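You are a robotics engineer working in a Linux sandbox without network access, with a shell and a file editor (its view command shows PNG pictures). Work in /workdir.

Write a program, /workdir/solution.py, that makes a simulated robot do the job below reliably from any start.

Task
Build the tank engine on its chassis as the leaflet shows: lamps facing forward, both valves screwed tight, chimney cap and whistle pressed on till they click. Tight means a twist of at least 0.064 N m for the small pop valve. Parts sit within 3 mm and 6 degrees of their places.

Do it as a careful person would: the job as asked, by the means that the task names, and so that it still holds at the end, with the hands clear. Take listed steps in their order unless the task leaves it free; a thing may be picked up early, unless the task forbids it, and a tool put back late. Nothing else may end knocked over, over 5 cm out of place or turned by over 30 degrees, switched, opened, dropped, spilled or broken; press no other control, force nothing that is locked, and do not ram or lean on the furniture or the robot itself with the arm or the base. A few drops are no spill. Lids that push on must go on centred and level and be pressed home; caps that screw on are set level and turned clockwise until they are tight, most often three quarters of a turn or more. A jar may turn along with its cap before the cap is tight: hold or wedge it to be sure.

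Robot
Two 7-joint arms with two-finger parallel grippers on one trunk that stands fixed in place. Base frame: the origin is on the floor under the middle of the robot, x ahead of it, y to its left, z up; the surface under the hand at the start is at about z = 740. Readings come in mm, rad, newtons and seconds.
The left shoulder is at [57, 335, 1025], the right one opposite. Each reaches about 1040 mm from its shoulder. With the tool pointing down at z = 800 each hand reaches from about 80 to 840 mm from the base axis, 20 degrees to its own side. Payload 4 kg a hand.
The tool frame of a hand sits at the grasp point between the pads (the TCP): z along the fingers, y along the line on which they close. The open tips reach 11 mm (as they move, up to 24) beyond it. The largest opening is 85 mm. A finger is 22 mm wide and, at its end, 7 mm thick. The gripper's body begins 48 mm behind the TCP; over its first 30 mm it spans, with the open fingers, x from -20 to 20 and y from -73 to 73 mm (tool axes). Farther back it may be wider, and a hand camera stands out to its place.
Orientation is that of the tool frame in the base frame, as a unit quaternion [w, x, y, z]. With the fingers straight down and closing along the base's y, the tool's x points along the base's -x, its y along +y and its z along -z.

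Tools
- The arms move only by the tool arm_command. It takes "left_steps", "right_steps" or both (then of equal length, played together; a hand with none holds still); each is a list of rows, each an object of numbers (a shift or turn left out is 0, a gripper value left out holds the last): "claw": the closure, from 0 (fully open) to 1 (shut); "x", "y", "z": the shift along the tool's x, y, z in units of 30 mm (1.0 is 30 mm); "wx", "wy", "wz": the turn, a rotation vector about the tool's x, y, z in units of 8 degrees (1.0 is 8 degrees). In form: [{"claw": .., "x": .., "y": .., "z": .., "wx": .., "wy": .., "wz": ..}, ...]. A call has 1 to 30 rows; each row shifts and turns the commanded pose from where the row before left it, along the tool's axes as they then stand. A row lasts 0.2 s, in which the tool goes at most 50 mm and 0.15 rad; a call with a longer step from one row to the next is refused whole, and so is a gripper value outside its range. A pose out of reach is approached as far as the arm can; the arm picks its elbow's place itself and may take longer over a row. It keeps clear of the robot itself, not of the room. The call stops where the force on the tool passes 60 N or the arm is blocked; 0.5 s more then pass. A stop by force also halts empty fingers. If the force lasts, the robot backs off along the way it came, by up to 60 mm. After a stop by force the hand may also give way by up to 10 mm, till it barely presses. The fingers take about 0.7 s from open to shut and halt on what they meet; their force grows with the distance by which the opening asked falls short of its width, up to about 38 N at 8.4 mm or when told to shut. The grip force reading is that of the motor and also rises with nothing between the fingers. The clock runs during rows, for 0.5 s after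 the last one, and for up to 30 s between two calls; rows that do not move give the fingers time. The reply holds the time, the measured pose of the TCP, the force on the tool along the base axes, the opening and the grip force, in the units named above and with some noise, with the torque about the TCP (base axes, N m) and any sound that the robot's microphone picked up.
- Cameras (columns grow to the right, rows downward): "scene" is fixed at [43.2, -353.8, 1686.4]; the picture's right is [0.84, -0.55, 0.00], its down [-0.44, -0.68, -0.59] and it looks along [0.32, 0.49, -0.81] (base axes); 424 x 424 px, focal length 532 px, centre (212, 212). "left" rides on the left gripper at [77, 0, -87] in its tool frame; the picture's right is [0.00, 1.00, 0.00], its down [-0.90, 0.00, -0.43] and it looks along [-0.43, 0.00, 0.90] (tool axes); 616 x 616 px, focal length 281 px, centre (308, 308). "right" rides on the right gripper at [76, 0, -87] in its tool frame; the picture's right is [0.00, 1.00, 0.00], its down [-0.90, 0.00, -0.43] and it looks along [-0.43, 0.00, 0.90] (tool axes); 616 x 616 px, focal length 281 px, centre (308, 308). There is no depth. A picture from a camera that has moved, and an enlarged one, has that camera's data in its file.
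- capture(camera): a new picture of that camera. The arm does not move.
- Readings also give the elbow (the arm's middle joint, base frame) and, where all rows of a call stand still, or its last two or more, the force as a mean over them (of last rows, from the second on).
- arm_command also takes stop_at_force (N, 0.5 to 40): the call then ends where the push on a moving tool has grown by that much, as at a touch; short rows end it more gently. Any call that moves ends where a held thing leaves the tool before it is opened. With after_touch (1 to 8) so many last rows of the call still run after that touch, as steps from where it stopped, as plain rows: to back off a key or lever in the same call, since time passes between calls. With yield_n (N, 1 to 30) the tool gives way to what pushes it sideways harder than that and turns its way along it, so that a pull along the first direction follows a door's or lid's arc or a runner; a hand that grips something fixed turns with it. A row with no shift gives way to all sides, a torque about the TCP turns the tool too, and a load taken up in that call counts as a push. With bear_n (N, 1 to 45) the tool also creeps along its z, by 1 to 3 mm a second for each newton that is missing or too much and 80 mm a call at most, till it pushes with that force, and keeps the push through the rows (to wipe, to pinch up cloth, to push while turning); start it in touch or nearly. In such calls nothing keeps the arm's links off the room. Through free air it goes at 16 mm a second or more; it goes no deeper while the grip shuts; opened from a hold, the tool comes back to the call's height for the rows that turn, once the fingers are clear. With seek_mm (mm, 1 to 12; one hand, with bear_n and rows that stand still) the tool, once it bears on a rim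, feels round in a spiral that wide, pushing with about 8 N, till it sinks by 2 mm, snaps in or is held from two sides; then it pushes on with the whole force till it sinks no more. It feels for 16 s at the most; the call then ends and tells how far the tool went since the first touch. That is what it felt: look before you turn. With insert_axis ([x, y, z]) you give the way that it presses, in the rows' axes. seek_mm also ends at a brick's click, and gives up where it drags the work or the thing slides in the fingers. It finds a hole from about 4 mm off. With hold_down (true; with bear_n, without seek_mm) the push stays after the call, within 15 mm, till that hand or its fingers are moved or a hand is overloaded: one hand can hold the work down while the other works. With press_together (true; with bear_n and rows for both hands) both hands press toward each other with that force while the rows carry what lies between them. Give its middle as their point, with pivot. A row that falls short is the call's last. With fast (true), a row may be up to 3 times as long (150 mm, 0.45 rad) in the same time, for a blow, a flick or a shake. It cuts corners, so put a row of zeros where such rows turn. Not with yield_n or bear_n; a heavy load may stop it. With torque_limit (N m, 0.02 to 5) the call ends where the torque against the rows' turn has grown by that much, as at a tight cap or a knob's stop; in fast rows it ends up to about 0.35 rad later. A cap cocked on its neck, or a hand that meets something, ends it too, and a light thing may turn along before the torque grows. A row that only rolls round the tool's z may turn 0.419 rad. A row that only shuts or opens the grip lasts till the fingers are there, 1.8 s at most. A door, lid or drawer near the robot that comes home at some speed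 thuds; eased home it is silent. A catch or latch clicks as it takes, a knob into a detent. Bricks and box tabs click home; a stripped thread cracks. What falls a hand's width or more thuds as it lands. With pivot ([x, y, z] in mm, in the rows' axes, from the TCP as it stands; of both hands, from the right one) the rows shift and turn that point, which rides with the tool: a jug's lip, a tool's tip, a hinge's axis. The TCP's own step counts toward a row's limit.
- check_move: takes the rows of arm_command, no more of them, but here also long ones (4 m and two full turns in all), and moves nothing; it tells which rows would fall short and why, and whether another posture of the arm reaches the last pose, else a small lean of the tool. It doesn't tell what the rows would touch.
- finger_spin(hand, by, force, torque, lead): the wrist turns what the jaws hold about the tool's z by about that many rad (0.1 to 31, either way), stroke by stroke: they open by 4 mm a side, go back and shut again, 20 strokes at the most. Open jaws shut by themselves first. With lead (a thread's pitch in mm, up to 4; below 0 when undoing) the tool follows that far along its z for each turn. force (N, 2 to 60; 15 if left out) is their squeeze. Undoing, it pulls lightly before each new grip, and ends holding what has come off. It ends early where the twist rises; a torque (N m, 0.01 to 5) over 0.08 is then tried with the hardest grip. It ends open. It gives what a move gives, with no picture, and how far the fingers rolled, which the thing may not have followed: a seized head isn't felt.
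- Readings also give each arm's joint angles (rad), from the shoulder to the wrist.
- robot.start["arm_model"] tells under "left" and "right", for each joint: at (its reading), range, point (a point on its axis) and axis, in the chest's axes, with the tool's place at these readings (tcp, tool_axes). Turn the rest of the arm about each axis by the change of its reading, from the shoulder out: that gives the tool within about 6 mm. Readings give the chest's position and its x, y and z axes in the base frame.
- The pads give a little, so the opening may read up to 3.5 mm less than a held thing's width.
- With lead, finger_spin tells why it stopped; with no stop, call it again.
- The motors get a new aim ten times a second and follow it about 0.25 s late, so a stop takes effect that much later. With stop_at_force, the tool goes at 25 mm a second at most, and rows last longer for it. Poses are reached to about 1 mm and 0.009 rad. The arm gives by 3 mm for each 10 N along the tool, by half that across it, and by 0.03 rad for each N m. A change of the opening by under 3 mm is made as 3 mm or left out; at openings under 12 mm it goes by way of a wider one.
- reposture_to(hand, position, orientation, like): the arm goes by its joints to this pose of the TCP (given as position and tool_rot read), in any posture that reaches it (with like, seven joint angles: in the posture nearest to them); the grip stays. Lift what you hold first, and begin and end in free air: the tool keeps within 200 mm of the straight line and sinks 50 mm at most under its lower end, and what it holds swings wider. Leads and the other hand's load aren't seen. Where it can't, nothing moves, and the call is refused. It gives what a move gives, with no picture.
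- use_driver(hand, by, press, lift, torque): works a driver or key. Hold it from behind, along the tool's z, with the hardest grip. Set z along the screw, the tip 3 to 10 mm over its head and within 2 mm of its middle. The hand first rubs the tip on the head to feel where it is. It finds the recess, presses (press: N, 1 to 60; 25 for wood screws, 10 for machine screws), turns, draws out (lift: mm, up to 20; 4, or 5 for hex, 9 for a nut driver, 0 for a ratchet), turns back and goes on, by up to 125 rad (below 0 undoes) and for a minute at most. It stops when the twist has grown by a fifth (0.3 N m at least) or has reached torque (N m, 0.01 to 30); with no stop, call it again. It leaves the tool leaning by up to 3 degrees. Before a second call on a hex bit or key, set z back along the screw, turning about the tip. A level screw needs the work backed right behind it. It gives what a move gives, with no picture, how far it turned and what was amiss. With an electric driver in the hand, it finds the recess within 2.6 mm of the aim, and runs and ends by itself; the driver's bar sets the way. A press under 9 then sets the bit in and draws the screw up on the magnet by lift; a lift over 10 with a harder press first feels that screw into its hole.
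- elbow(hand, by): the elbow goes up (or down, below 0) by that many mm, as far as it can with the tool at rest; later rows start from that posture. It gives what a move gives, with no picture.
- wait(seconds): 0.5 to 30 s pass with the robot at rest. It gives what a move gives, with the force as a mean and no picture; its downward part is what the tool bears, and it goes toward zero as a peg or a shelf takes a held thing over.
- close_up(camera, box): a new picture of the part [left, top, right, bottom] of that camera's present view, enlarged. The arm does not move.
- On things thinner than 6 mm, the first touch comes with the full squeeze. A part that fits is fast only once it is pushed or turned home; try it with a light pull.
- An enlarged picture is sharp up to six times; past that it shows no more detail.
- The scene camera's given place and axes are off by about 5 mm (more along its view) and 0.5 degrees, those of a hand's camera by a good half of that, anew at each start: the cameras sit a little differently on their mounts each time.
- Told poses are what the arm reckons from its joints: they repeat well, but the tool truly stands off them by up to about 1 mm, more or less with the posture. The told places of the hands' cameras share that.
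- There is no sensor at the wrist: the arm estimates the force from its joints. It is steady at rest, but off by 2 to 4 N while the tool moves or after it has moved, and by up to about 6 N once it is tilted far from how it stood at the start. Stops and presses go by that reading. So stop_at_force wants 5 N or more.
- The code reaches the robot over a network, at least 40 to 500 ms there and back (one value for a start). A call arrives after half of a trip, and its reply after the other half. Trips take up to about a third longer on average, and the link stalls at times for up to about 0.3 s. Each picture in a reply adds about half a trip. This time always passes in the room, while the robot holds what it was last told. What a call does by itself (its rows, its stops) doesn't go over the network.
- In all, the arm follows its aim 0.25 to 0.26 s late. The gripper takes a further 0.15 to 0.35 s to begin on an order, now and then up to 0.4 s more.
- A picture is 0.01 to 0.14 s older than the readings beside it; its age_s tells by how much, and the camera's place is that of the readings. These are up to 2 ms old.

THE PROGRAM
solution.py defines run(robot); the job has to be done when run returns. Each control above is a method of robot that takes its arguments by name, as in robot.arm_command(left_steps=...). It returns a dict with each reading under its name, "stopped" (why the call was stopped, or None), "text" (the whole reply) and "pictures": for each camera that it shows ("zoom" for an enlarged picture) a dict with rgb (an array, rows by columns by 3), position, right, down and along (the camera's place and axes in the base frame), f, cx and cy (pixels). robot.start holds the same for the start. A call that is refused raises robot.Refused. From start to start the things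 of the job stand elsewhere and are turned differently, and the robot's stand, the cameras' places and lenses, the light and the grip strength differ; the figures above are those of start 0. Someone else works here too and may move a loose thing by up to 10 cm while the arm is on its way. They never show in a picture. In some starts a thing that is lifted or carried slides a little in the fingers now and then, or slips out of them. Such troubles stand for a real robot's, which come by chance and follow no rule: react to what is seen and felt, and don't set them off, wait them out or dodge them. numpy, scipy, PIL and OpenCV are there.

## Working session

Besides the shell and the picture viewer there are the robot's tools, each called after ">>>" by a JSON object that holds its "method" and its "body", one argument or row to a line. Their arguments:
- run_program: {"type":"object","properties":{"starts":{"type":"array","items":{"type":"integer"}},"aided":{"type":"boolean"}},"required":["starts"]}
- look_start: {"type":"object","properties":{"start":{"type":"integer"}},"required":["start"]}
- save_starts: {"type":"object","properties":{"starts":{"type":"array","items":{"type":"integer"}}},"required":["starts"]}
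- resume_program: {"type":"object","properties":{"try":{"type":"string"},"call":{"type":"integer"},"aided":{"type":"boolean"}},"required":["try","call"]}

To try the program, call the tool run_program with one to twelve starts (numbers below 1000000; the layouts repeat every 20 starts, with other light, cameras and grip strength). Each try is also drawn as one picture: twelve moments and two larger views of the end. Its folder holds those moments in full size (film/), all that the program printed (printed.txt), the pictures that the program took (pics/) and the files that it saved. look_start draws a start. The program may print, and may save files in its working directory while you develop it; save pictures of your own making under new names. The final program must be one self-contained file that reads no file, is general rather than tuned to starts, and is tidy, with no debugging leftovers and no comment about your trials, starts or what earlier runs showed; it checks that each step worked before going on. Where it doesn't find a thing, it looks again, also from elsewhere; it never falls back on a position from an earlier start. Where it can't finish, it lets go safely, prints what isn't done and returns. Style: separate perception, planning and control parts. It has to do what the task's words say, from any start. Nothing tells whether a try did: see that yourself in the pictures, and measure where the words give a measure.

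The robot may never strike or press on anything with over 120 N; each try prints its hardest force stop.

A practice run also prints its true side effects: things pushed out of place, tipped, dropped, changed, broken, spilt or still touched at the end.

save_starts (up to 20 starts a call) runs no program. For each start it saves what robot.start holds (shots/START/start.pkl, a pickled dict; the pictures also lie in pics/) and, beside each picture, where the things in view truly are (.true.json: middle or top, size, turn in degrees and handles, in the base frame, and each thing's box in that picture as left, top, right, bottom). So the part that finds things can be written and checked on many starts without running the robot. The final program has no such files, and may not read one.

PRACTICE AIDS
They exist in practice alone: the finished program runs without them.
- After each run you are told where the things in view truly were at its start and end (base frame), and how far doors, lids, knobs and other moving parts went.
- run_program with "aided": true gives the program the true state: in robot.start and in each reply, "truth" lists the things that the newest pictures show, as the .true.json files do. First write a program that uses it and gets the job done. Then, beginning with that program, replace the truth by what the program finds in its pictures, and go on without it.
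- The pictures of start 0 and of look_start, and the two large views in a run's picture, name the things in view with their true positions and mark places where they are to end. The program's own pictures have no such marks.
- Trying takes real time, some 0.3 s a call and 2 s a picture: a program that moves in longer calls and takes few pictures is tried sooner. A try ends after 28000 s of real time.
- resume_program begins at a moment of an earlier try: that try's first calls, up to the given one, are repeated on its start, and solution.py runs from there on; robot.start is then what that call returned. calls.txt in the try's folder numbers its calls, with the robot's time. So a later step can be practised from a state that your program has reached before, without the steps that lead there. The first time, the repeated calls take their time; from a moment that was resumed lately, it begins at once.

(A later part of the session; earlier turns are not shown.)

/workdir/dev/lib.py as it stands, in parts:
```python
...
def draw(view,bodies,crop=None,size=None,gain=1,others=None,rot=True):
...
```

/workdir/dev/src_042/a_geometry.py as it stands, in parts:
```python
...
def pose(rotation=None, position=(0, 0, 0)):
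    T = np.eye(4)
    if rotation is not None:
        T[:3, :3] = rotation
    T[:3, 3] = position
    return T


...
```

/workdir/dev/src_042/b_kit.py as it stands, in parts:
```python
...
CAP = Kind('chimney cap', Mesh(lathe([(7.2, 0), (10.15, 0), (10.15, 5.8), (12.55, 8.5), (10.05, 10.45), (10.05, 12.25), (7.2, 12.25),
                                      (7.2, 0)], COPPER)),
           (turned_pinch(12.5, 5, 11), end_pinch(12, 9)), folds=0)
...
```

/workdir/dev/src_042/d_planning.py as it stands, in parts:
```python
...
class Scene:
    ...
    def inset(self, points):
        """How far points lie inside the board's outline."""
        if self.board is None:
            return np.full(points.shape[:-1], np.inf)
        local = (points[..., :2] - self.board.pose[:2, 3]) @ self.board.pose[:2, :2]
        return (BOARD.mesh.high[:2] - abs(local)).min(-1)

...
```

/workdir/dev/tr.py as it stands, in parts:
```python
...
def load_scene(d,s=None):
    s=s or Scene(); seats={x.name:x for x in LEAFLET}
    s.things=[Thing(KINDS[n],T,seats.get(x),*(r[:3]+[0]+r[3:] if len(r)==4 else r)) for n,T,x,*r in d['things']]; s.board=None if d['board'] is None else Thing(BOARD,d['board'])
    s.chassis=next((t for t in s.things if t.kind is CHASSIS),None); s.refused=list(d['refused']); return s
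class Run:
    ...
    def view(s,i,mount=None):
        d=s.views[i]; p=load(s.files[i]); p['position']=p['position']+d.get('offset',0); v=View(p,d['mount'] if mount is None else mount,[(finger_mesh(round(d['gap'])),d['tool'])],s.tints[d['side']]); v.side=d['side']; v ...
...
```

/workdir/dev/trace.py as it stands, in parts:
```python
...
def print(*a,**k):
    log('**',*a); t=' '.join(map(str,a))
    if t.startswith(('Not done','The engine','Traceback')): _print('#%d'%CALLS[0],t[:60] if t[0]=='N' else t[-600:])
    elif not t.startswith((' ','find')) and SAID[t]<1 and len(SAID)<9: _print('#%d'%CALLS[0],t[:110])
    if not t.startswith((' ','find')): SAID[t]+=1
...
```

```bash
cd /workdir && cat src/c2_search.py
```

```text
# The range of each material in brightness, red over green and green over blue: logarithms, against the board's wood.
# Further lines for a material cover its highlights and its sides, which mirror the wood.
NEUTRAL = (-0.19, -0.05), (-0.36, -0.17)
PALETTE = [
    (WOOD, (-0.85, 0.25), (-0.05, 0.06), (-0.10, 0.10)),
    (TABLE, (-0.30, 0.25), *NEUTRAL),
    (GREEN, (-2.2, 0.3), (-1.5, -0.2), (-0.2, 0.6)),
    (GREEN, (-1.3, -0.25), (-0.2, 0.02), (0.18, 0.42)),
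    (BLACK, (-3.0, -0.4), (-0.18, 0.0), (-0.36, -0.08)),
    (BLACK, (-3.0, -1.25), (-0.1, 0.06), (-0.2, 0.03)),
    (BRASS, (-1.3, 0.6), (0.0, 0.33), (0.24, 1.3)),
    (BRASS, (-0.2, 0.6), (-0.06, 0.1), (0.24, 1.3)),
    (BRASS, (0.28, 0.9), (-0.14, 0.1), (-0.2, 0.3)),
    (COPPER, (-1.5, 0.3), (0.2, 0.8), (-0.05, 0.5)),
    (WHITE, (-0.15, 0.8), *NEUTRAL),
    (WHITE, (-0.75, 0.0), (-0.08, 0.06), (-0.17, 0.05)),
    (RED, (-2.2, -0.3), (0.5, 1.8), (-0.3, 0.4)),
    (GREY, (-1.1, -0.2), *NEUTRAL),
    (STEEL, (-0.9, 0.9), (-0.19, 0.0), (-0.36, -0.1)),
    (BEECH, (-1.3, 0.05), (0.09, 0.25), (-0.03, 0.22)),
    (BROWN, (-2.0, -0.55), (0.04, 0.3), (-0.17, 0.1)),
    (PAPER, (0.0, 0.8), (-0.15, -0.02), (-0.3, -0.12)),
    (ROUGH, (-3.0, -0.4), (-0.2, 0.3), (-0.36, 0.1)),
]
SOFTNESS = (0.12, 0.04, 0.07)
PLAIN_WOOD = (5.15, 0.14, 0.31)       # the wood itself, before the light and the camera tint it


def wood_tint(features, wood_at):
    """The brightness and colour of the wood in a mask, as a list of one, or of none if little of it shows."""
    tint, bright = PLAIN_WOOD, wood_at & (features[0] > 4.4)
    for red_span, blue_span, share in [(0.15, 0.11, 0.01), (0.09, 0.11, 0.03), (0.09, 0.14, 0.09)]:
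        warm = bright & (abs(features[1] - tint[1]) < red_span) & (abs(features[2] - tint[2]) < blue_span)
        if warm.mean() < share:
            return []
        tint = [np.median(values[warm]) for values in features]
    return [tint]


def likeness(rgb, wood_at, tints):
    """For each material, how well each pixel fits it, from 0 to 1. Colours count against the wood seen in a mask, or before."""
    red, green, blue = np.log(rgb.astype(np.float32) + 12).transpose(2, 0, 1)
    features = green, red - green, green - blue
    seen = wood_tint(features, wood_at)
    tints += seen
    wood = np.median(seen or tints or [PLAIN_WOOD], 0)
    layers = np.zeros((ROUGH + 1,) + green.shape, np.float32)
    for material, *ranges in PALETTE:
        match = 1
        for values, middle, (low, high), soft in zip(features, wood, ranges, SOFTNESS):
            beyond = abs(values - np.float32(middle + (low + high) / 2)) - (high - low) / 2
            match = match * np.clip(1 - beyond / soft, 0, 1)
        layers[material] = np.maximum(layers[material], match)
    return layers


class Evidence:
    """The colours of a view, at half its size, beside what the things known so far would show there."""

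    def __init__(self, view, things):
        self.view, self.size = view, view.size // 2
        self.rays = view.rays(np.moveaxis(np.indices(self.size[::-1])[::-1], 0, -1).reshape(-1, 2) * 2 + 1.0)
        self.depth = (TABLE_TOP - view.eye[2]) / np.minimum(self.rays[:, 2], -1e-3)
        self.shown = np.full(len(self.rays), TABLE)
        self.open = np.ones(len(self.rays), bool)
        for mesh, T in view.blockers:
            self.open &= view.cast(mesh, T, self.rays)[1] < 0
        self.things, self.explained = [], None
        self.add(*things)
        wood_at = (self.shown == WOOD) if (self.shown == WOOD).any() else self.open & (self.shown == TABLE)
        small = cv2.resize(view.rgb, tuple(self.size), interpolation=cv2.INTER_AREA)
        self.layers = likeness(small, wood_at.reshape(self.size[::-1]), view.tints).reshape(ROUGH + 1, -1)

    def add(self, *things):
        self.things += things
        for mesh, T in (thing.body for thing in things):
            reach, face = self.view.cast(mesh, T, self.rays)
            nearer = reach < self.depth
            self.depth[nearer], self.shown[nearer], self.explained = reach[nearer], mesh.colours[face[nearer]], None

    def locate(self, points):
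        """The index of each point's pixel, and whether the point is in sight."""
        pixels, depths = self.view.project(points)
        cells = np.clip(pixels / 2, 0, self.size - 1).astype(np.int32)
        index = cells[..., 1] * self.size[0] + cells[..., 0]
        return index, self.view.within(pixels, 0) & self.open[index] & (depths < self.depth[index] + 4)

    def gains(self, points, materials):
        """How much better its material fits each point's pixel than what is known to be there; and whether it is in sight."""
        if self.explained is None:
            self.explained = np.zeros(len(self.rays), np.float32)
            for material in np.unique(self.shown):
                near = cv2.dilate((self.shown == material).astype(np.uint8).reshape(self.size[::-1]), np.ones((3, 3), np.uint8))
                self.explained = np.maximum(self.explained, self.layers[material] * near.ravel())
        index, seen = self.locate(points)
        return (self.layers[materials, index] - self.explained[index]) * seen, seen

    def match(self, kind, T):
        """For a part that is known to be there: how many of its points show in their colour, and how many are in sight."""
        shape, middle = template(kind), apply(T, kind.mesh.middle)
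        index, seen = self.locate(middle + shape.points @ T[:3, :3].T)
        weights = seen * np.maximum(shape.normals @ (unit(self.view.eye - middle) @ T[:3, :3]), 0)
        return np.array([self.layers[shape.materials, index] @ weights, weights.sum()])

    def trimmings(self, kind, T):
        """The same for its knobs and such, as shares of what one view shows of them on average."""
        shape = template(kind)
        trim = (shape.materials != shape.main) & (shape.materials != ROUGH)
        points = apply(T, kind.mesh.middle + shape.points[trim])
        index, seen = self.locate(points)
        facing = (shape.normals[trim] @ T[:3, :3].T * unit(self.view.eye - points)).sum(1)
        weights = (seen & ~self.view.hidden(points, [(kind.mesh, T)], 0.4)) * np.maximum(facing, 0)
        return np.array([self.layers[shape.materials[trim], index] @ weights, weights.sum()]) * 4 / max(trim.sum(), 1)


Template = namedtuple('Template', 'points normals materials main hull area')
COMPASS = np.array([[math.cos(a), math.sin(a)] for a in np.arange(10) * np.pi / 5])


@lru_cache(maxsize=None)
def template(kind):
    """Points on a part, about its middle, in random order. They favour what is seen from all round, and rare materials."""
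    mesh, random, hits = kind.mesh, np.random.default_rng(0), []
    ways = unit(random.normal(size=(60, 3)))
    for way in ways:
        eye = mesh.middle + 20 * mesh.radius * way
        aims = random.uniform(-1, 1, (300, 2)) @ swing(Z, way)[:3, :2].T * mesh.radius + mesh.middle
        reach, face = mesh.cast(eye, aims - eye)
        hits.append(np.column_stack([eye + (aims - eye)[face >= 0] * reach[face >= 0, None] - mesh.middle, face[face >= 0]]))
    hits = np.concatenate(hits)
    materials = mesh.colours[hits[:, 3].astype(int)]
    odds = np.bincount(materials)[materials] ** -0.4
    chosen = hits[random.choice(len(hits), 600, replace=False, p=odds / odds.sum())]
    points, faces = chosen[:, :3], chosen[:, 3].astype(int)
    hull = mesh.corners[np.unique((mesh.corners @ np.concatenate([ways[:20], -ways[:20]]).T).argmax(0))] - mesh.middle
    area = 16 * mesh.radius ** 2 * len(hits) / (60 * 300)
    return Template(points, mesh.normals[faces], mesh.colours[faces], np.bincount(mesh.colours[faces]).argmax(), hull, area)


def halo(kind, turns, middles, item):
    """For parts in many poses: on what share of a line round their outline their main material shows in a view."""
    shape = template(kind)
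    hull = middles[:, None] + shape.hull @ turns.transpose(0, 2, 1)
    outermost = (item.view.project(hull)[0] @ COMPASS.T).argmax(1)
    ring = np.take_along_axis(hull, outermost[..., None], 1) + (4 + 0.08 * kind.mesh.radius) * COMPASS @ item.view.axes[:, :2].T
    steps = np.roll(ring, 1, 1) - ring
    lengths = np.linalg.norm(steps @ item.view.axes[:, :2], axis=2)
    shown = sum(np.maximum(item.gains(ring + t * steps, shape.main)[0], 0) for t in (0.25, 0.75)) / 2
    return (shown * lengths).sum(1) / lengths.sum(1)


def colour_scores(kind, turns, middles, evidence, count, strict=1.0):
    """For parts in many poses: the area (mm2) in a view that their colours explain anew, and that as a share of it all.

    The same colours just outside a part's outline count against it, as far as the score is strict.
    """
    points, normals, materials = (values[:count] for values in template(kind)[:3])
    total, weight, views = np.zeros((3, len(turns)))
    for item in evidence:
        pixels, depths = item.view.project(middles)
        near = np.flatnonzero(item.view.within(pixels, -0.5 * kind.mesh.radius * item.view.f / depths[:, None]))
        facing = np.maximum(np.einsum('ni,nij->nj', unit(item.view.eye - middles[near]), turns[near]) @ normals.T, 0)
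        gains, seen = item.gains(middles[near, None] + points @ turns[near].transpose(0, 2, 1), materials)
        gains, seen = (gains * facing).sum(1), (seen * facing).sum(1)
        hopeful = near[gains > 0]
        total[near] += gains
        total[hopeful] -= 0.7 * strict * halo(kind, turns[hopeful], middles[hopeful], item) * seen[gains > 0]
        weight[near] += seen
        views[near] += seen / np.maximum(facing.sum(1), 1e-6)
    return total / np.maximum(views, 1) * template(kind).area / len(points), total / np.maximum(weight, 0.1 * len(points))


@lru_cache(maxsize=None)
def rests(kind):
    """The turns in which a part can lie on a level surface. The one in which it is laid out comes first."""
    sides = [turn(axis, 90) for axis in {0: [Y], 1: [Y, -Y, X, -X], 2: [Y, X]}[kind.folds]]
    ends = [np.eye(4), turn(X, 180)] * kind.standing
    return np.array(sides + ends if kind is WHISTLE else ends + sides)[:, :3, :3]


def overturned(kind, T):
    """Whether a part lies otherwise than such parts are laid out."""
    return T[2, 2] < (-0.7 if kind in (VALVE, WHISTLE) else 0.8)


def apart(kind, turns, middles, other_turn, other_middle):
    """Roughly how far the ends of parts in these poses are from those of another."""
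    sideways = [np.linalg.norm(turns[..., 0] - sign * other_turn[:, 0], axis=-1) for sign in (1, -1)]
    spun = {0: 0, 1: sideways[0], 2: np.minimum(*sideways)}[kind.folds]
    swung = np.linalg.norm(turns[..., 2] - other_turn[:, 2], axis=-1)
    return np.linalg.norm(middles - other_middle, axis=-1) + 0.7 * kind.mesh.radius * np.maximum(swung, spun)


def square(spot, half):
    return np.array([spot[0] - half, spot[1] - half, spot[0] + half, spot[1] + half])


def colour_candidates(kind, evidence, scene, zone, tumbled, effort):
    """The poses in a zone (x0, y0, x1, y1) that the colours speak most for, by rounds of random trials near the best.

    A part that has tumbled may lie in any way and on top of other things.
    """
    random, mesh, shape = np.random.default_rng(effort), kind.mesh, template(kind)
    feet = np.concatenate([shape.points[:30], shape.hull])
    terrain = scene.terrain().at if tumbled else scene.ground

    def random_turns(n):
        lying = rests(kind)[random.integers(len(rests(kind)) if tumbled else 1, size=n)]
        level = Rotation.from_rotvec(random.uniform(0, 2 * np.pi, (n, 1)) * Z).as_matrix() @ lying
        return np.where(random.random((n, 1, 1)) < 0.4 * tumbled, Rotation.random(n, random).as_matrix(), level)

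    n = effort * int(np.clip((zone[2] - zone[0]) * (zone[3] - zone[1]) / (3 if tumbled else 0.7 * min(mesh.radius, 30)), 3000, 32000))
    turns = random_turns(n)
    middles = np.column_stack([random.uniform(zone[:2], zone[2:], (n, 2)), random.choice([0.0, 2000.0], n)])
    for spread, keep in [(0.5, 40), (0.35, 30), (0.22, 22), (0.13, 16), (0.08, 12), (0.04, 10), (0, 3 + kind.count + 2 * tumbled)]:
        scores, count = np.zeros(len(turns)), 36 if len(turns) == n else 100 if spread > 0.15 else 220
        for batch in batches(len(turns), 2000):
            reach = feet @ turns[batch].transpose(0, 2, 1)
            low, high = ((level(reach + middles[batch, None]) - reach[..., 2]).max(1) for level in (scene.ground, terrain))
            middles[batch, 2] = np.clip(middles[batch, 2], low, np.maximum(low, high))
            scores[batch] = colour_scores(kind, turns[batch], middles[batch], evidence, count, 1 - 1.7 * spread)[0]
        scores[((middles[:, :2] < zone[:2]) | (middles[:, :2] > zone[2:])).any(1)] = 0
        if not tumbled:
            tilt = np.degrees(np.arccos(np.clip(turns[:, 2] @ rests(kind)[0, 2], -1, 1)))
            scores[tilt > np.where(abs(scene.inset(middles)) < mesh.radius, min(35, 700 / mesh.radius), 0.1)] = 0
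        best = []
        while len(best) < keep * (1 + effort) / 2 and scores.max() > 0.01 * shape.area:
            best.append(scores.argmax())
            scores[apart(kind, turns, middles, turns[best[-1]], middles[best[-1]]) < 0.55 * mesh.radius] = 0
            scores[np.linalg.norm(middles - middles[best[-1]], axis=1) < mesh.radius] *= 0.93 if tumbled else 0.75
        if not spread or not best:
            return [pose(turns[i], middles[i] - turns[i] @ mesh.middle) for i in best]
        parents = np.repeat(best, 50)
        noise = random.normal(size=(len(parents), 6)) * spread * random.random((len(parents), 1))
        noise[:, 3:5] *= random.random((len(parents), 1)) < 0.35
        noise[:, 5] += np.pi / 2 * random.integers(4, size=len(parents)) * (random.random(len(parents)) < 0.15)
        noise[::50] = 0
        middles = middles[parents] + noise[:, :3] * min(mesh.radius, 60)
        turns = Rotation.from_rotvec(noise[:, 3:] * [1.5, 1.5, 1]).as_matrix() @ turns[parents]
        fresh = (random.random(len(parents)) < spread) & (np.arange(len(parents)) % 50 > 0)
        turns[fresh] = random_turns(len(parents))[fresh]


def footing(kind, T):
    """The height of the surface on which a part would rest in this pose."""
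    if kind is VALVE:
        return T[2, 3] - VALVE_FLATS / 2
    return T[2, 3] if T[2, 2] > 0.999 else apply(T, kind.mesh.corners)[:, 2].min()


def levelled(kind, T, scene, tolerance=4.0):
    """The pose of a part that lies flat on the board or on the table within so many degrees of T, or None."""
    ups = rests(kind)[:, 2]
    up = ups[np.argmax(ups @ T[2, :3])]
    if kind.folds == 0 and abs(up[2]) < 0.5:
        up = unit(T[2, :3] * [1, 1, 0])
        if kind is VALVE:
            up = apply(turn(Z, 60 * round(math.degrees(math.atan2(up[1], up[0])) / 60)), X)
    middle = apply(T, kind.mesh.middle)
    result = shift(*middle) @ swing(T[:3, :3] @ up, Z) @ shift(*-middle) @ T
    rise = scene.ground(middle) - footing(kind, result)
    flat = abs(T[2, :3] @ up) > math.cos(math.radians(tolerance)) or kind is VALVE and abs(T[2, 2]) < math.sin(math.radians(tolerance))
    return shift(z=rise) @ result if flat and abs(rise) < 3 + 0.15 * tolerance else None


def with_symmetry(kind, T, known):
    """Adds that a round part's turn about its own axis is of no concern."""
    return known + looseness(T, 1e3, (1e3, 1e3, 0.1), T[:3, :3]) if kind.folds == 0 and kind is not VALVE else known


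def lying_loose(kind, T, slack, level):
    """How well a part's pose is known if it may be so many mm off, and if it lies level on the ground or not."""
    rise, tilt = (0.4, 0.3) if level else (0.6 * slack, 2 * slack)
    return with_symmetry(kind, T, looseness(T, (slack, slack, rise), (tilt, tilt, 3 * slack), pivot=apply(T, kind.mesh.middle)))


Sighting = namedtuple('Sighting', 'thing support gain merit')


def neighbours(kind, T, evidence):
    """The bodies of the known things round a part."""
    middle = apply(T, kind.mesh.middle)
    return [thing.body for thing in evidence[0].things
            if np.linalg.norm(thing.middle - middle) < thing.kind.mesh.radius + kind.mesh.radius + 50]


def colour_gain(kind, T, evidence):
    return float(colour_scores(kind, T[None, :3, :3], apply(T, kind.mesh.middle)[None], evidence, 1000)[1][0])


def most_direct(evidence, spot):
    return sorted(evidence, key=lambda item: np.linalg.norm(item.view.project(spot)[0] - item.view.size / 2))[:4]


def tilted_fit(kind, T, views, scene, others, reaches):
    """A fit of a part that may lean on something. If it ends up in the ground, it is done again with that corner on the surface."""
    found = fit(kind.mesh, T, views, lying_loose(kind, T, reaches[0], False), others, reaches[:1] + reaches)
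    corners = apply(found.pose, kind.mesh.corners)
    depths = np.where(scene.inset(corners) > 3, BOARD_TOP, TABLE_TOP) - corners[:, 2]
    if depths.max() < 2.5:
        return found
    T, foot = shift(z=depths.max()) @ found.pose, corners[depths.argmax()] + Z * depths.max()
    known = lying_loose(kind, T, 2 * reaches[0], False) + looseness(T, (1e3, 1e3, 0.4), 1e3, pivot=foot)
    return fit(kind.mesh, T, views, known, others, reaches[:1] + reaches)


def sighted(kind, T, evidence, scene, rough=True):
    """A candidate, rough or already within a few mm, fitted to the edges and judged by them and by its colours."""
    middle, radius, others = apply(T, kind.mesh.middle), kind.mesh.radius, neighbours(kind, T, evidence)
    near = most_direct(evidence, middle)
    views = [item.view for item in near if item.view.within(item.view.project(middle)[0], -radius)]
    reaches = (9, 5, 3, 1.8) if rough and radius > 40 else (4, 2.5, 1.5) if rough else (2.5, 1.5)
    flat, found = levelled(kind, T, scene, 16), []
    if flat is not None:
        found.append(fit(kind.mesh, flat, views, lying_loose(kind, flat, reaches[0], True), others, reaches))
    if flat is None or found[0].support < 0.55 and (scene.inset(middle) < radius or overturned(kind, T)):
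        free = tilted_fit(kind, T, views, scene, others, reaches)
        if flat is None or levelled(kind, free.pose, scene) is None:
            found.append(free._replace(support=0.93 * free.support))
    best = max(found, key=lambda result: result.support)
    support, gain = best.support * min(1, best.shown / 60), colour_gain(kind, best.pose, near)
    return Sighting(Thing(kind, best.pose), support, gain, support + 0.5 * gain)


def scrutiny(thing, evidence):
    """A finer merit: each view is fitted by itself, missing trimmings count against the pose, and one view is not enough."""
    kind, others = thing.kind, neighbours(thing.kind, thing.pose, evidence)
    known, total, shown = with_symmetry(kind, thing.pose, looseness(thing.pose, 0.7, 1, pivot=thing.middle)), 0, 0
    for item in most_direct(evidence, thing.middle):
        found = fit(kind.mesh, thing.pose, [item.view], known, others, (2.5, 1.5))
        matched, due = item.trimmings(kind, found.pose)
        weight = min(found.shown, 100)
        total += weight * (found.support + 0.5 * colour_gain(kind, found.pose, [item]) - 0.5 * max(0.7 * due - matched, 0))
        shown += weight
    return total / max(shown, 150) - 0.1


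def presence(kind, found, evidence):
    """How surely a known part shows as it was fitted, by its edges and its colours."""
    matched, seen = sum(item.match(kind, found.pose) for item in evidence)
    return found.support + 0.5 * matched / max(seen, 1)


def look_alikes(kind, T, tumbled):
    """The same part turned about the middle of its bulk in the ways that leave its outline much as it is."""
    mesh, result = kind.mesh, []
    bulk = mesh.quads[mesh.colours == template(kind).main].reshape(-1, 3)
    size, middle = mesh.high - mesh.low, (bulk.min(0) + bulk.max(0)) / 2
    for R in Rotation.create_group('O').as_matrix():
        other = T @ shift(*middle) @ pose(R) @ shift(*-middle)
        same = [apart(kind, U[:3, :3], middle, other[:3, :3], middle) < 1 for U in [T] + result]
        stays = other[2, :3] @ T[2, :3] > 0.9 if kind.folds else max(abs(T[2, 2]), abs(other[2, 2])) < 0.75
        if not any(same) and (abs(abs(R) @ size - size) < 0.3 * size).all() and (tumbled or stays):
            result.append(other)
    return result


def overlap(first, second):
    """Whether two things would take up the same room: a good share of the smaller lies deep under the skin of the larger."""
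    small, large = sorted((first, second), key=lambda thing: thing.kind.mesh.radius)
    mesh = small.kind.mesh
    if np.linalg.norm(small.middle - large.middle) > mesh.radius + large.kind.mesh.radius:
        return False
    inner = apply(inverse(large.pose) @ small.pose, mesh.middle + 0.7 * template(small.kind).points[:60])
    skin, faces = large.kind.mesh.surface(3.0)
    nearest = np.linalg.norm(inner[:, None] - skin, axis=2).argmin(1)
    return (((inner - skin[nearest]) * large.kind.mesh.normals[faces[nearest]]).sum(1) < 0.5).mean() > 0.35


def possible(thing, scene, terrain):
    """Whether a thing can be where it seems: on its seat, or else resting on something and in the room of nothing else."""
    corners = apply(thing.pose, thing.kind.mesh.corners)
    return bool(scene.seat_under(thing)) or (corners[:, 2] - terrain.at(corners)).min() < 12 \
        and not any(overlap(thing, other) for other in scene.known(scene.board, scene.chassis))


def best_reading(sighting, evidence, scene, margin=0.0):
    """A sighting, or one of its look-alikes with the same side up if that is better by a margin."""
    kind = sighting.thing.kind
    rivals = [sighted(kind, T, evidence, scene) for T in look_alikes(kind, sighting.thing.pose, False)]
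    return max([sighting] + rivals, key=lambda rival: rival.merit + margin * (rival is sighting))


def closest_reading(sighting, evidence, scene):
    """Of a sighting and its look-alikes with any side up, the one that stands up best to scrutiny."""
    kind, best = sighting.thing.kind, sighting._replace(merit=scrutiny(sighting.thing, evidence))
    for _ in range(0 if scene.seat_under(sighting.thing) else 2):
        rivals = [sighted(kind, T, evidence, scene) for T in look_alikes(kind, best.thing.pose, True)]
        rivals = [rival._replace(merit=scrutiny(rival.thing, evidence)) for rival in sorted(rivals, key=lambda rival: -rival.merit)[:6]]
        if all(rival.merit <= best.merit for rival in rivals):
            break
        best = max(rivals, key=lambda rival: rival.merit)
    return best


def nearby(thing, evidence, scene):
    """Sightings of a thing round the spot where it was. A long one that has been pushed lengthwise still half shows at that spot."""
    zone = square(thing.middle, 25 + thing.kind.mesh.radius)
    found = [sighted(thing.kind, T, evidence, scene) for T in colour_candidates(thing.kind, evidence, scene, zone, False, 1)]
    others = scene.known(scene.board, scene.chassis, thing)
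    return [sighting for sighting in found if not any(overlap(sighting.thing, other) for other in others)]


def find_things(scene, views, wanted, zone, tumbled=False, bar=0.78):
    """Looks for the wanted kinds, the large ones first, and notes in the scene those that it is sure of.

    Gives the leads to the rest: the sightings that fell short, the best first.
    """
    evidence, wanted, leads = [Evidence(view, scene.known()) for view in views], list(wanted), []
    for effort in (1, 3) if views else ():
        leads = []
        for kind in sorted(set(wanted), key=lambda kind: (-template(kind).area, kind.name)):
            lost, terrain = [thing for thing in scene.things if thing.kind is kind and thing.lost], scene.terrain()
            candidates = [thing.pose for thing in lost]
            if any(thing.fallen for thing in lost):
                candidates += [scene.place_of(seat) for seat in scene.open_seats(kind)]
            for anyhow in {False, tumbled}:
                candidates += colour_candidates(kind, evidence, scene, zone, anyhow, effort)
            for sighting in sorted((sighted(kind, T, evidence, scene) for T in candidates), key=lambda sighting: -sighting.merit):
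                if kind not in wanted or not possible(sighting.thing, scene, terrain):
                    continue
                if sighting.merit > bar - 0.25:
                    sighting = (closest_reading if tumbled else best_reading)(sighting, evidence, scene)
                if sighting.merit > bar:
                    wanted.remove(kind)
                    scene.note(sighting.thing)
                    for item in evidence:
                        item.add(sighting.thing)
                else:
                    leads.append(sighting)
    return sorted((lead for lead in leads if lead.thing.kind in wanted and lead.merit > 0.4), key=lambda lead: -lead.merit)


def fit_sheet(kind, T, views, others):
    return fit(kind.mesh, T, views, looseness(T, (8, 8, 0.2), (0.02, 0.02, 1.5)), others, (18, 11, 7, 4))


def find_sheet(kind, views, others, near, span):
    """A fit of the board or the leaflet within a span of a spot: first where its material ends all round, then by its edges."""
    evidence, face = [Evidence(view, []) for view in views], np.argmax(kind.mesh.normals[:, 2] * kind.mesh.areas)
    material, corners = {BOARD: (WOOD, rectangle(*BOARD.mesh.high)), CARD: (PAPER, kind.mesh.quads[face])}[kind]
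    sides = list(zip(corners, np.roll(corners, 1, 0)))
    outline = np.concatenate([np.linspace(a, b, 25) for a, b in sides])
    outward = np.repeat([unit((a + b) / 2 - corners.mean(0)) for a, b in sides], 25, 0)
    origins = np.stack(np.meshgrid(*[np.arange(-half, half + 1, 11) for half in span], [0]), -1).reshape(-1, 1, 3) + [*near, TABLE_TOP]
    trials = []
    for yaw in np.arange(-20, 21, 2):
        scores = np.zeros(len(origins))
        for item in evidence:
            (inner, inner_seen), (outer, outer_seen) = (item.locate(apply(turn(Z, yaw), outline + margin * outward) + origins)
                                                        for margin in (-8, 11))
            scores += (item.layers[material, inner] * (1 - item.layers[material, outer]) * inner_seen * outer_seen).sum(1)
        trials.append((scores.max(), shift(*origins[scores.argmax(), 0]) @ turn(Z, yaw)))
    return fit_sheet(kind, max(trials, key=lambda trial: trial[0])[1], views, others)
```

```bash
cd /workdir && sed -n 354,380p runs/042_start99/trace.txt | cut -c1-170; cat > /tmp/t10.py <<'EOF'
exec(open('/workdir/dev/tr.py').read())
r=Run('042_start99'); sc=load_scene(r.finds[5]['after']); cap=[t for t in sc.things if t.kind is CAP][0]
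print(cap.middle,cap.pose[:3,2], sc.inset(cap.middle))
ims=[draw(r.view(i),[cap.body],crop=2.2,size=300,others=[]) for i in (11,26,27,28,41,42,43,29)]
cv2.imwrite('/workdir/view/a.png',np.vstack([np.hstack(ims[:4]),np.hstack(ims[4:8])])[...,::-1])
EOF
python /tmp/t10.py
```

```text
   #148 arm_ l n15  t248 [276.5 -192.6 826.1] F [1 0 1] q[1.1 0.8 -0.5 1.6 1.0 0.9 -1.9] g 85.2 0.1  
   #151 arm_ l n8  t250 [288.2 -268.8 852.7] F [1 -0 1] q[1.2 1.1 -0.4 0.8 0.7 1.5 -2.1] g 85.2 0.1  
   #154 arm_ l n23  t256 [463.7 -127.5 853.0] F [1 2 2] q[0.2 1.3 -1.3 1.1 0.9 1.3 1.1] g 85.2 0.0  
   #155 arm_ l n6 stop=8.0 t258 [463.3 -127.9 827.4] F [0 2 2] q g 85.2 0.1  
  fit[266] tilted_fit chimney cap [43, 42, 41] at [386.7 -207.7 743.1] d [-0.1 1.7 -1.4] [5.4 5.4 2.9] sup 0.30 n1047 
  fit[267] tilted_fit chimney cap [43, 42, 41] at [386.3 -207.2 745.3] d [-0.3 0.5 -0.4] [1.1 1.2 0.6] sup 0.27 n1052 
  fit[268] tilted_fit chimney cap [43, 42, 41] at [387.6 -214.0 741.7] d [1.1 1.8 -3.0] [11.5 -1.2 0.5] sup 0.31 n1065 
  fit[269] tilted_fit chimney cap [43, 42, 41] at [387.9 -209.7 739.5] d [0.7 3.1 0.5] [15.5 2.0 0.0] sup 0.26 n1076 
  fit[270] tilted_fit chimney cap [43, 42, 41] at [384.2 -209.7 745.2] d [1.1 1.3 0.5] [6.3 2.9 -3.9] sup 0.28 n1051 
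  fit[271] tilted_fit chimney cap [43, 42, 41] at [389.2 -219.4 751.3] d [1.7 0.8 0.1] [-9.3 -2.4 1.9] sup 0.31 n1816 
  fit[272] tilted_fit chimney cap [41, 42, 43] at [387.1 -208.2 750.1] d [-1.2 2.6 1.8] [24.2 4.0 1.7] sup 0.47 n1736 
  fit[273] tilted_fit chimney cap [42, 41, 43] at [393.0 -215.2 746.3] d [0.5 2.2 -2.6] [-0.1 -2.0 6.4] sup 0.25 n1651 
  fit[274] tilted_fit chimney cap [42, 41, 43] at [392.6 -214.5 749.0] d [-0.3 0.7 -0.1] [-0.7 -0.3 -0.4] sup 0.24 n1646 
  fit[275] tilted_fit chimney cap [41, 42, 43] at [388.8 -207.4 749.3] d [-3.0 2.6 0.0] [9.8 -1.7 15.4] sup 0.29 n1836 
  fit[276] tilted_fit chimney cap [43, 42, 41] at [387.1 -208.1 750.1] d [3.5 -0.0 0.3] [10.3 1.8 -16.5] sup 0.47 n1733 
  fit[277] tilted_fit chimney cap [42, 41, 43] at [387.1 -208.1 750.2] d [-2.2 -1.2 -1.5] [-0.1 -0.1 4.9] sup 0.47 n1737 
  fit[278] scrutiny chimney cap [43] at [386.4 -207.7 750.7] d [-0.6 0.5 -0.2] [-0.4 -0.1 -0.6] sup 0.57 n540 
  fit[279] scrutiny chimney cap [42] at [387.2 -208.2 751.0] d [0.2 -0.0 0.0] [0.9 0.1 -0.4] sup 0.64 n653 
  fit[280] scrutiny chimney cap [41] at [387.3 -208.4 750.8] d [0.3 -0.3 -0.2] [-0.6 -0.1 -1.0] sup 0.57 n546 
  fit[281] tilted_fit chimney cap [43, 42, 41] at [388.6 -219.5 752.1] d [-0.3 0.7 1.2] [-6.5 -1.1 0.5] sup 0.32 n1826 
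  fit[282] scrutiny chimney cap [43] at [388.3 -219.9 750.8] d [-0.4 0.4 -0.2] [-0.5 -0.1 -0.2] sup 0.48 n645 
  fit[283] scrutiny chimney cap [42] at [389.0 -220.4 750.8] d [0.3 -0.1 -0.2] [1.3 0.2 -0.0] sup 0.45 n551 
  fit[284] scrutiny chimney cap [41] at [388.9 -220.6 751.0] d [0.2 -0.4 0.0] [-0.7 -0.1 -0.8] sup 0.48 n646 
  READ chimney cap [387.9 -214.2 750.9] yaw -80 up [-1.00 0.00 -0.00] s0.46 g0.72 M0.85 
find[5] views [41, 43] of 1 NOT [] leads [] 4s
== [0] left side tank  call 156
  plan side tank left cost 4 w 26.0 take[2 p4.0 yaw 90 lean 0] leave[1 p4.0 yaw 90 lean 0] tip [-0.0 -0.0 25.0] to [508 200 846] 3.7s
[ 387.91 -214.21  750.92] [ 0.16 -0.99 -0.  ] -14.201459616516559
```

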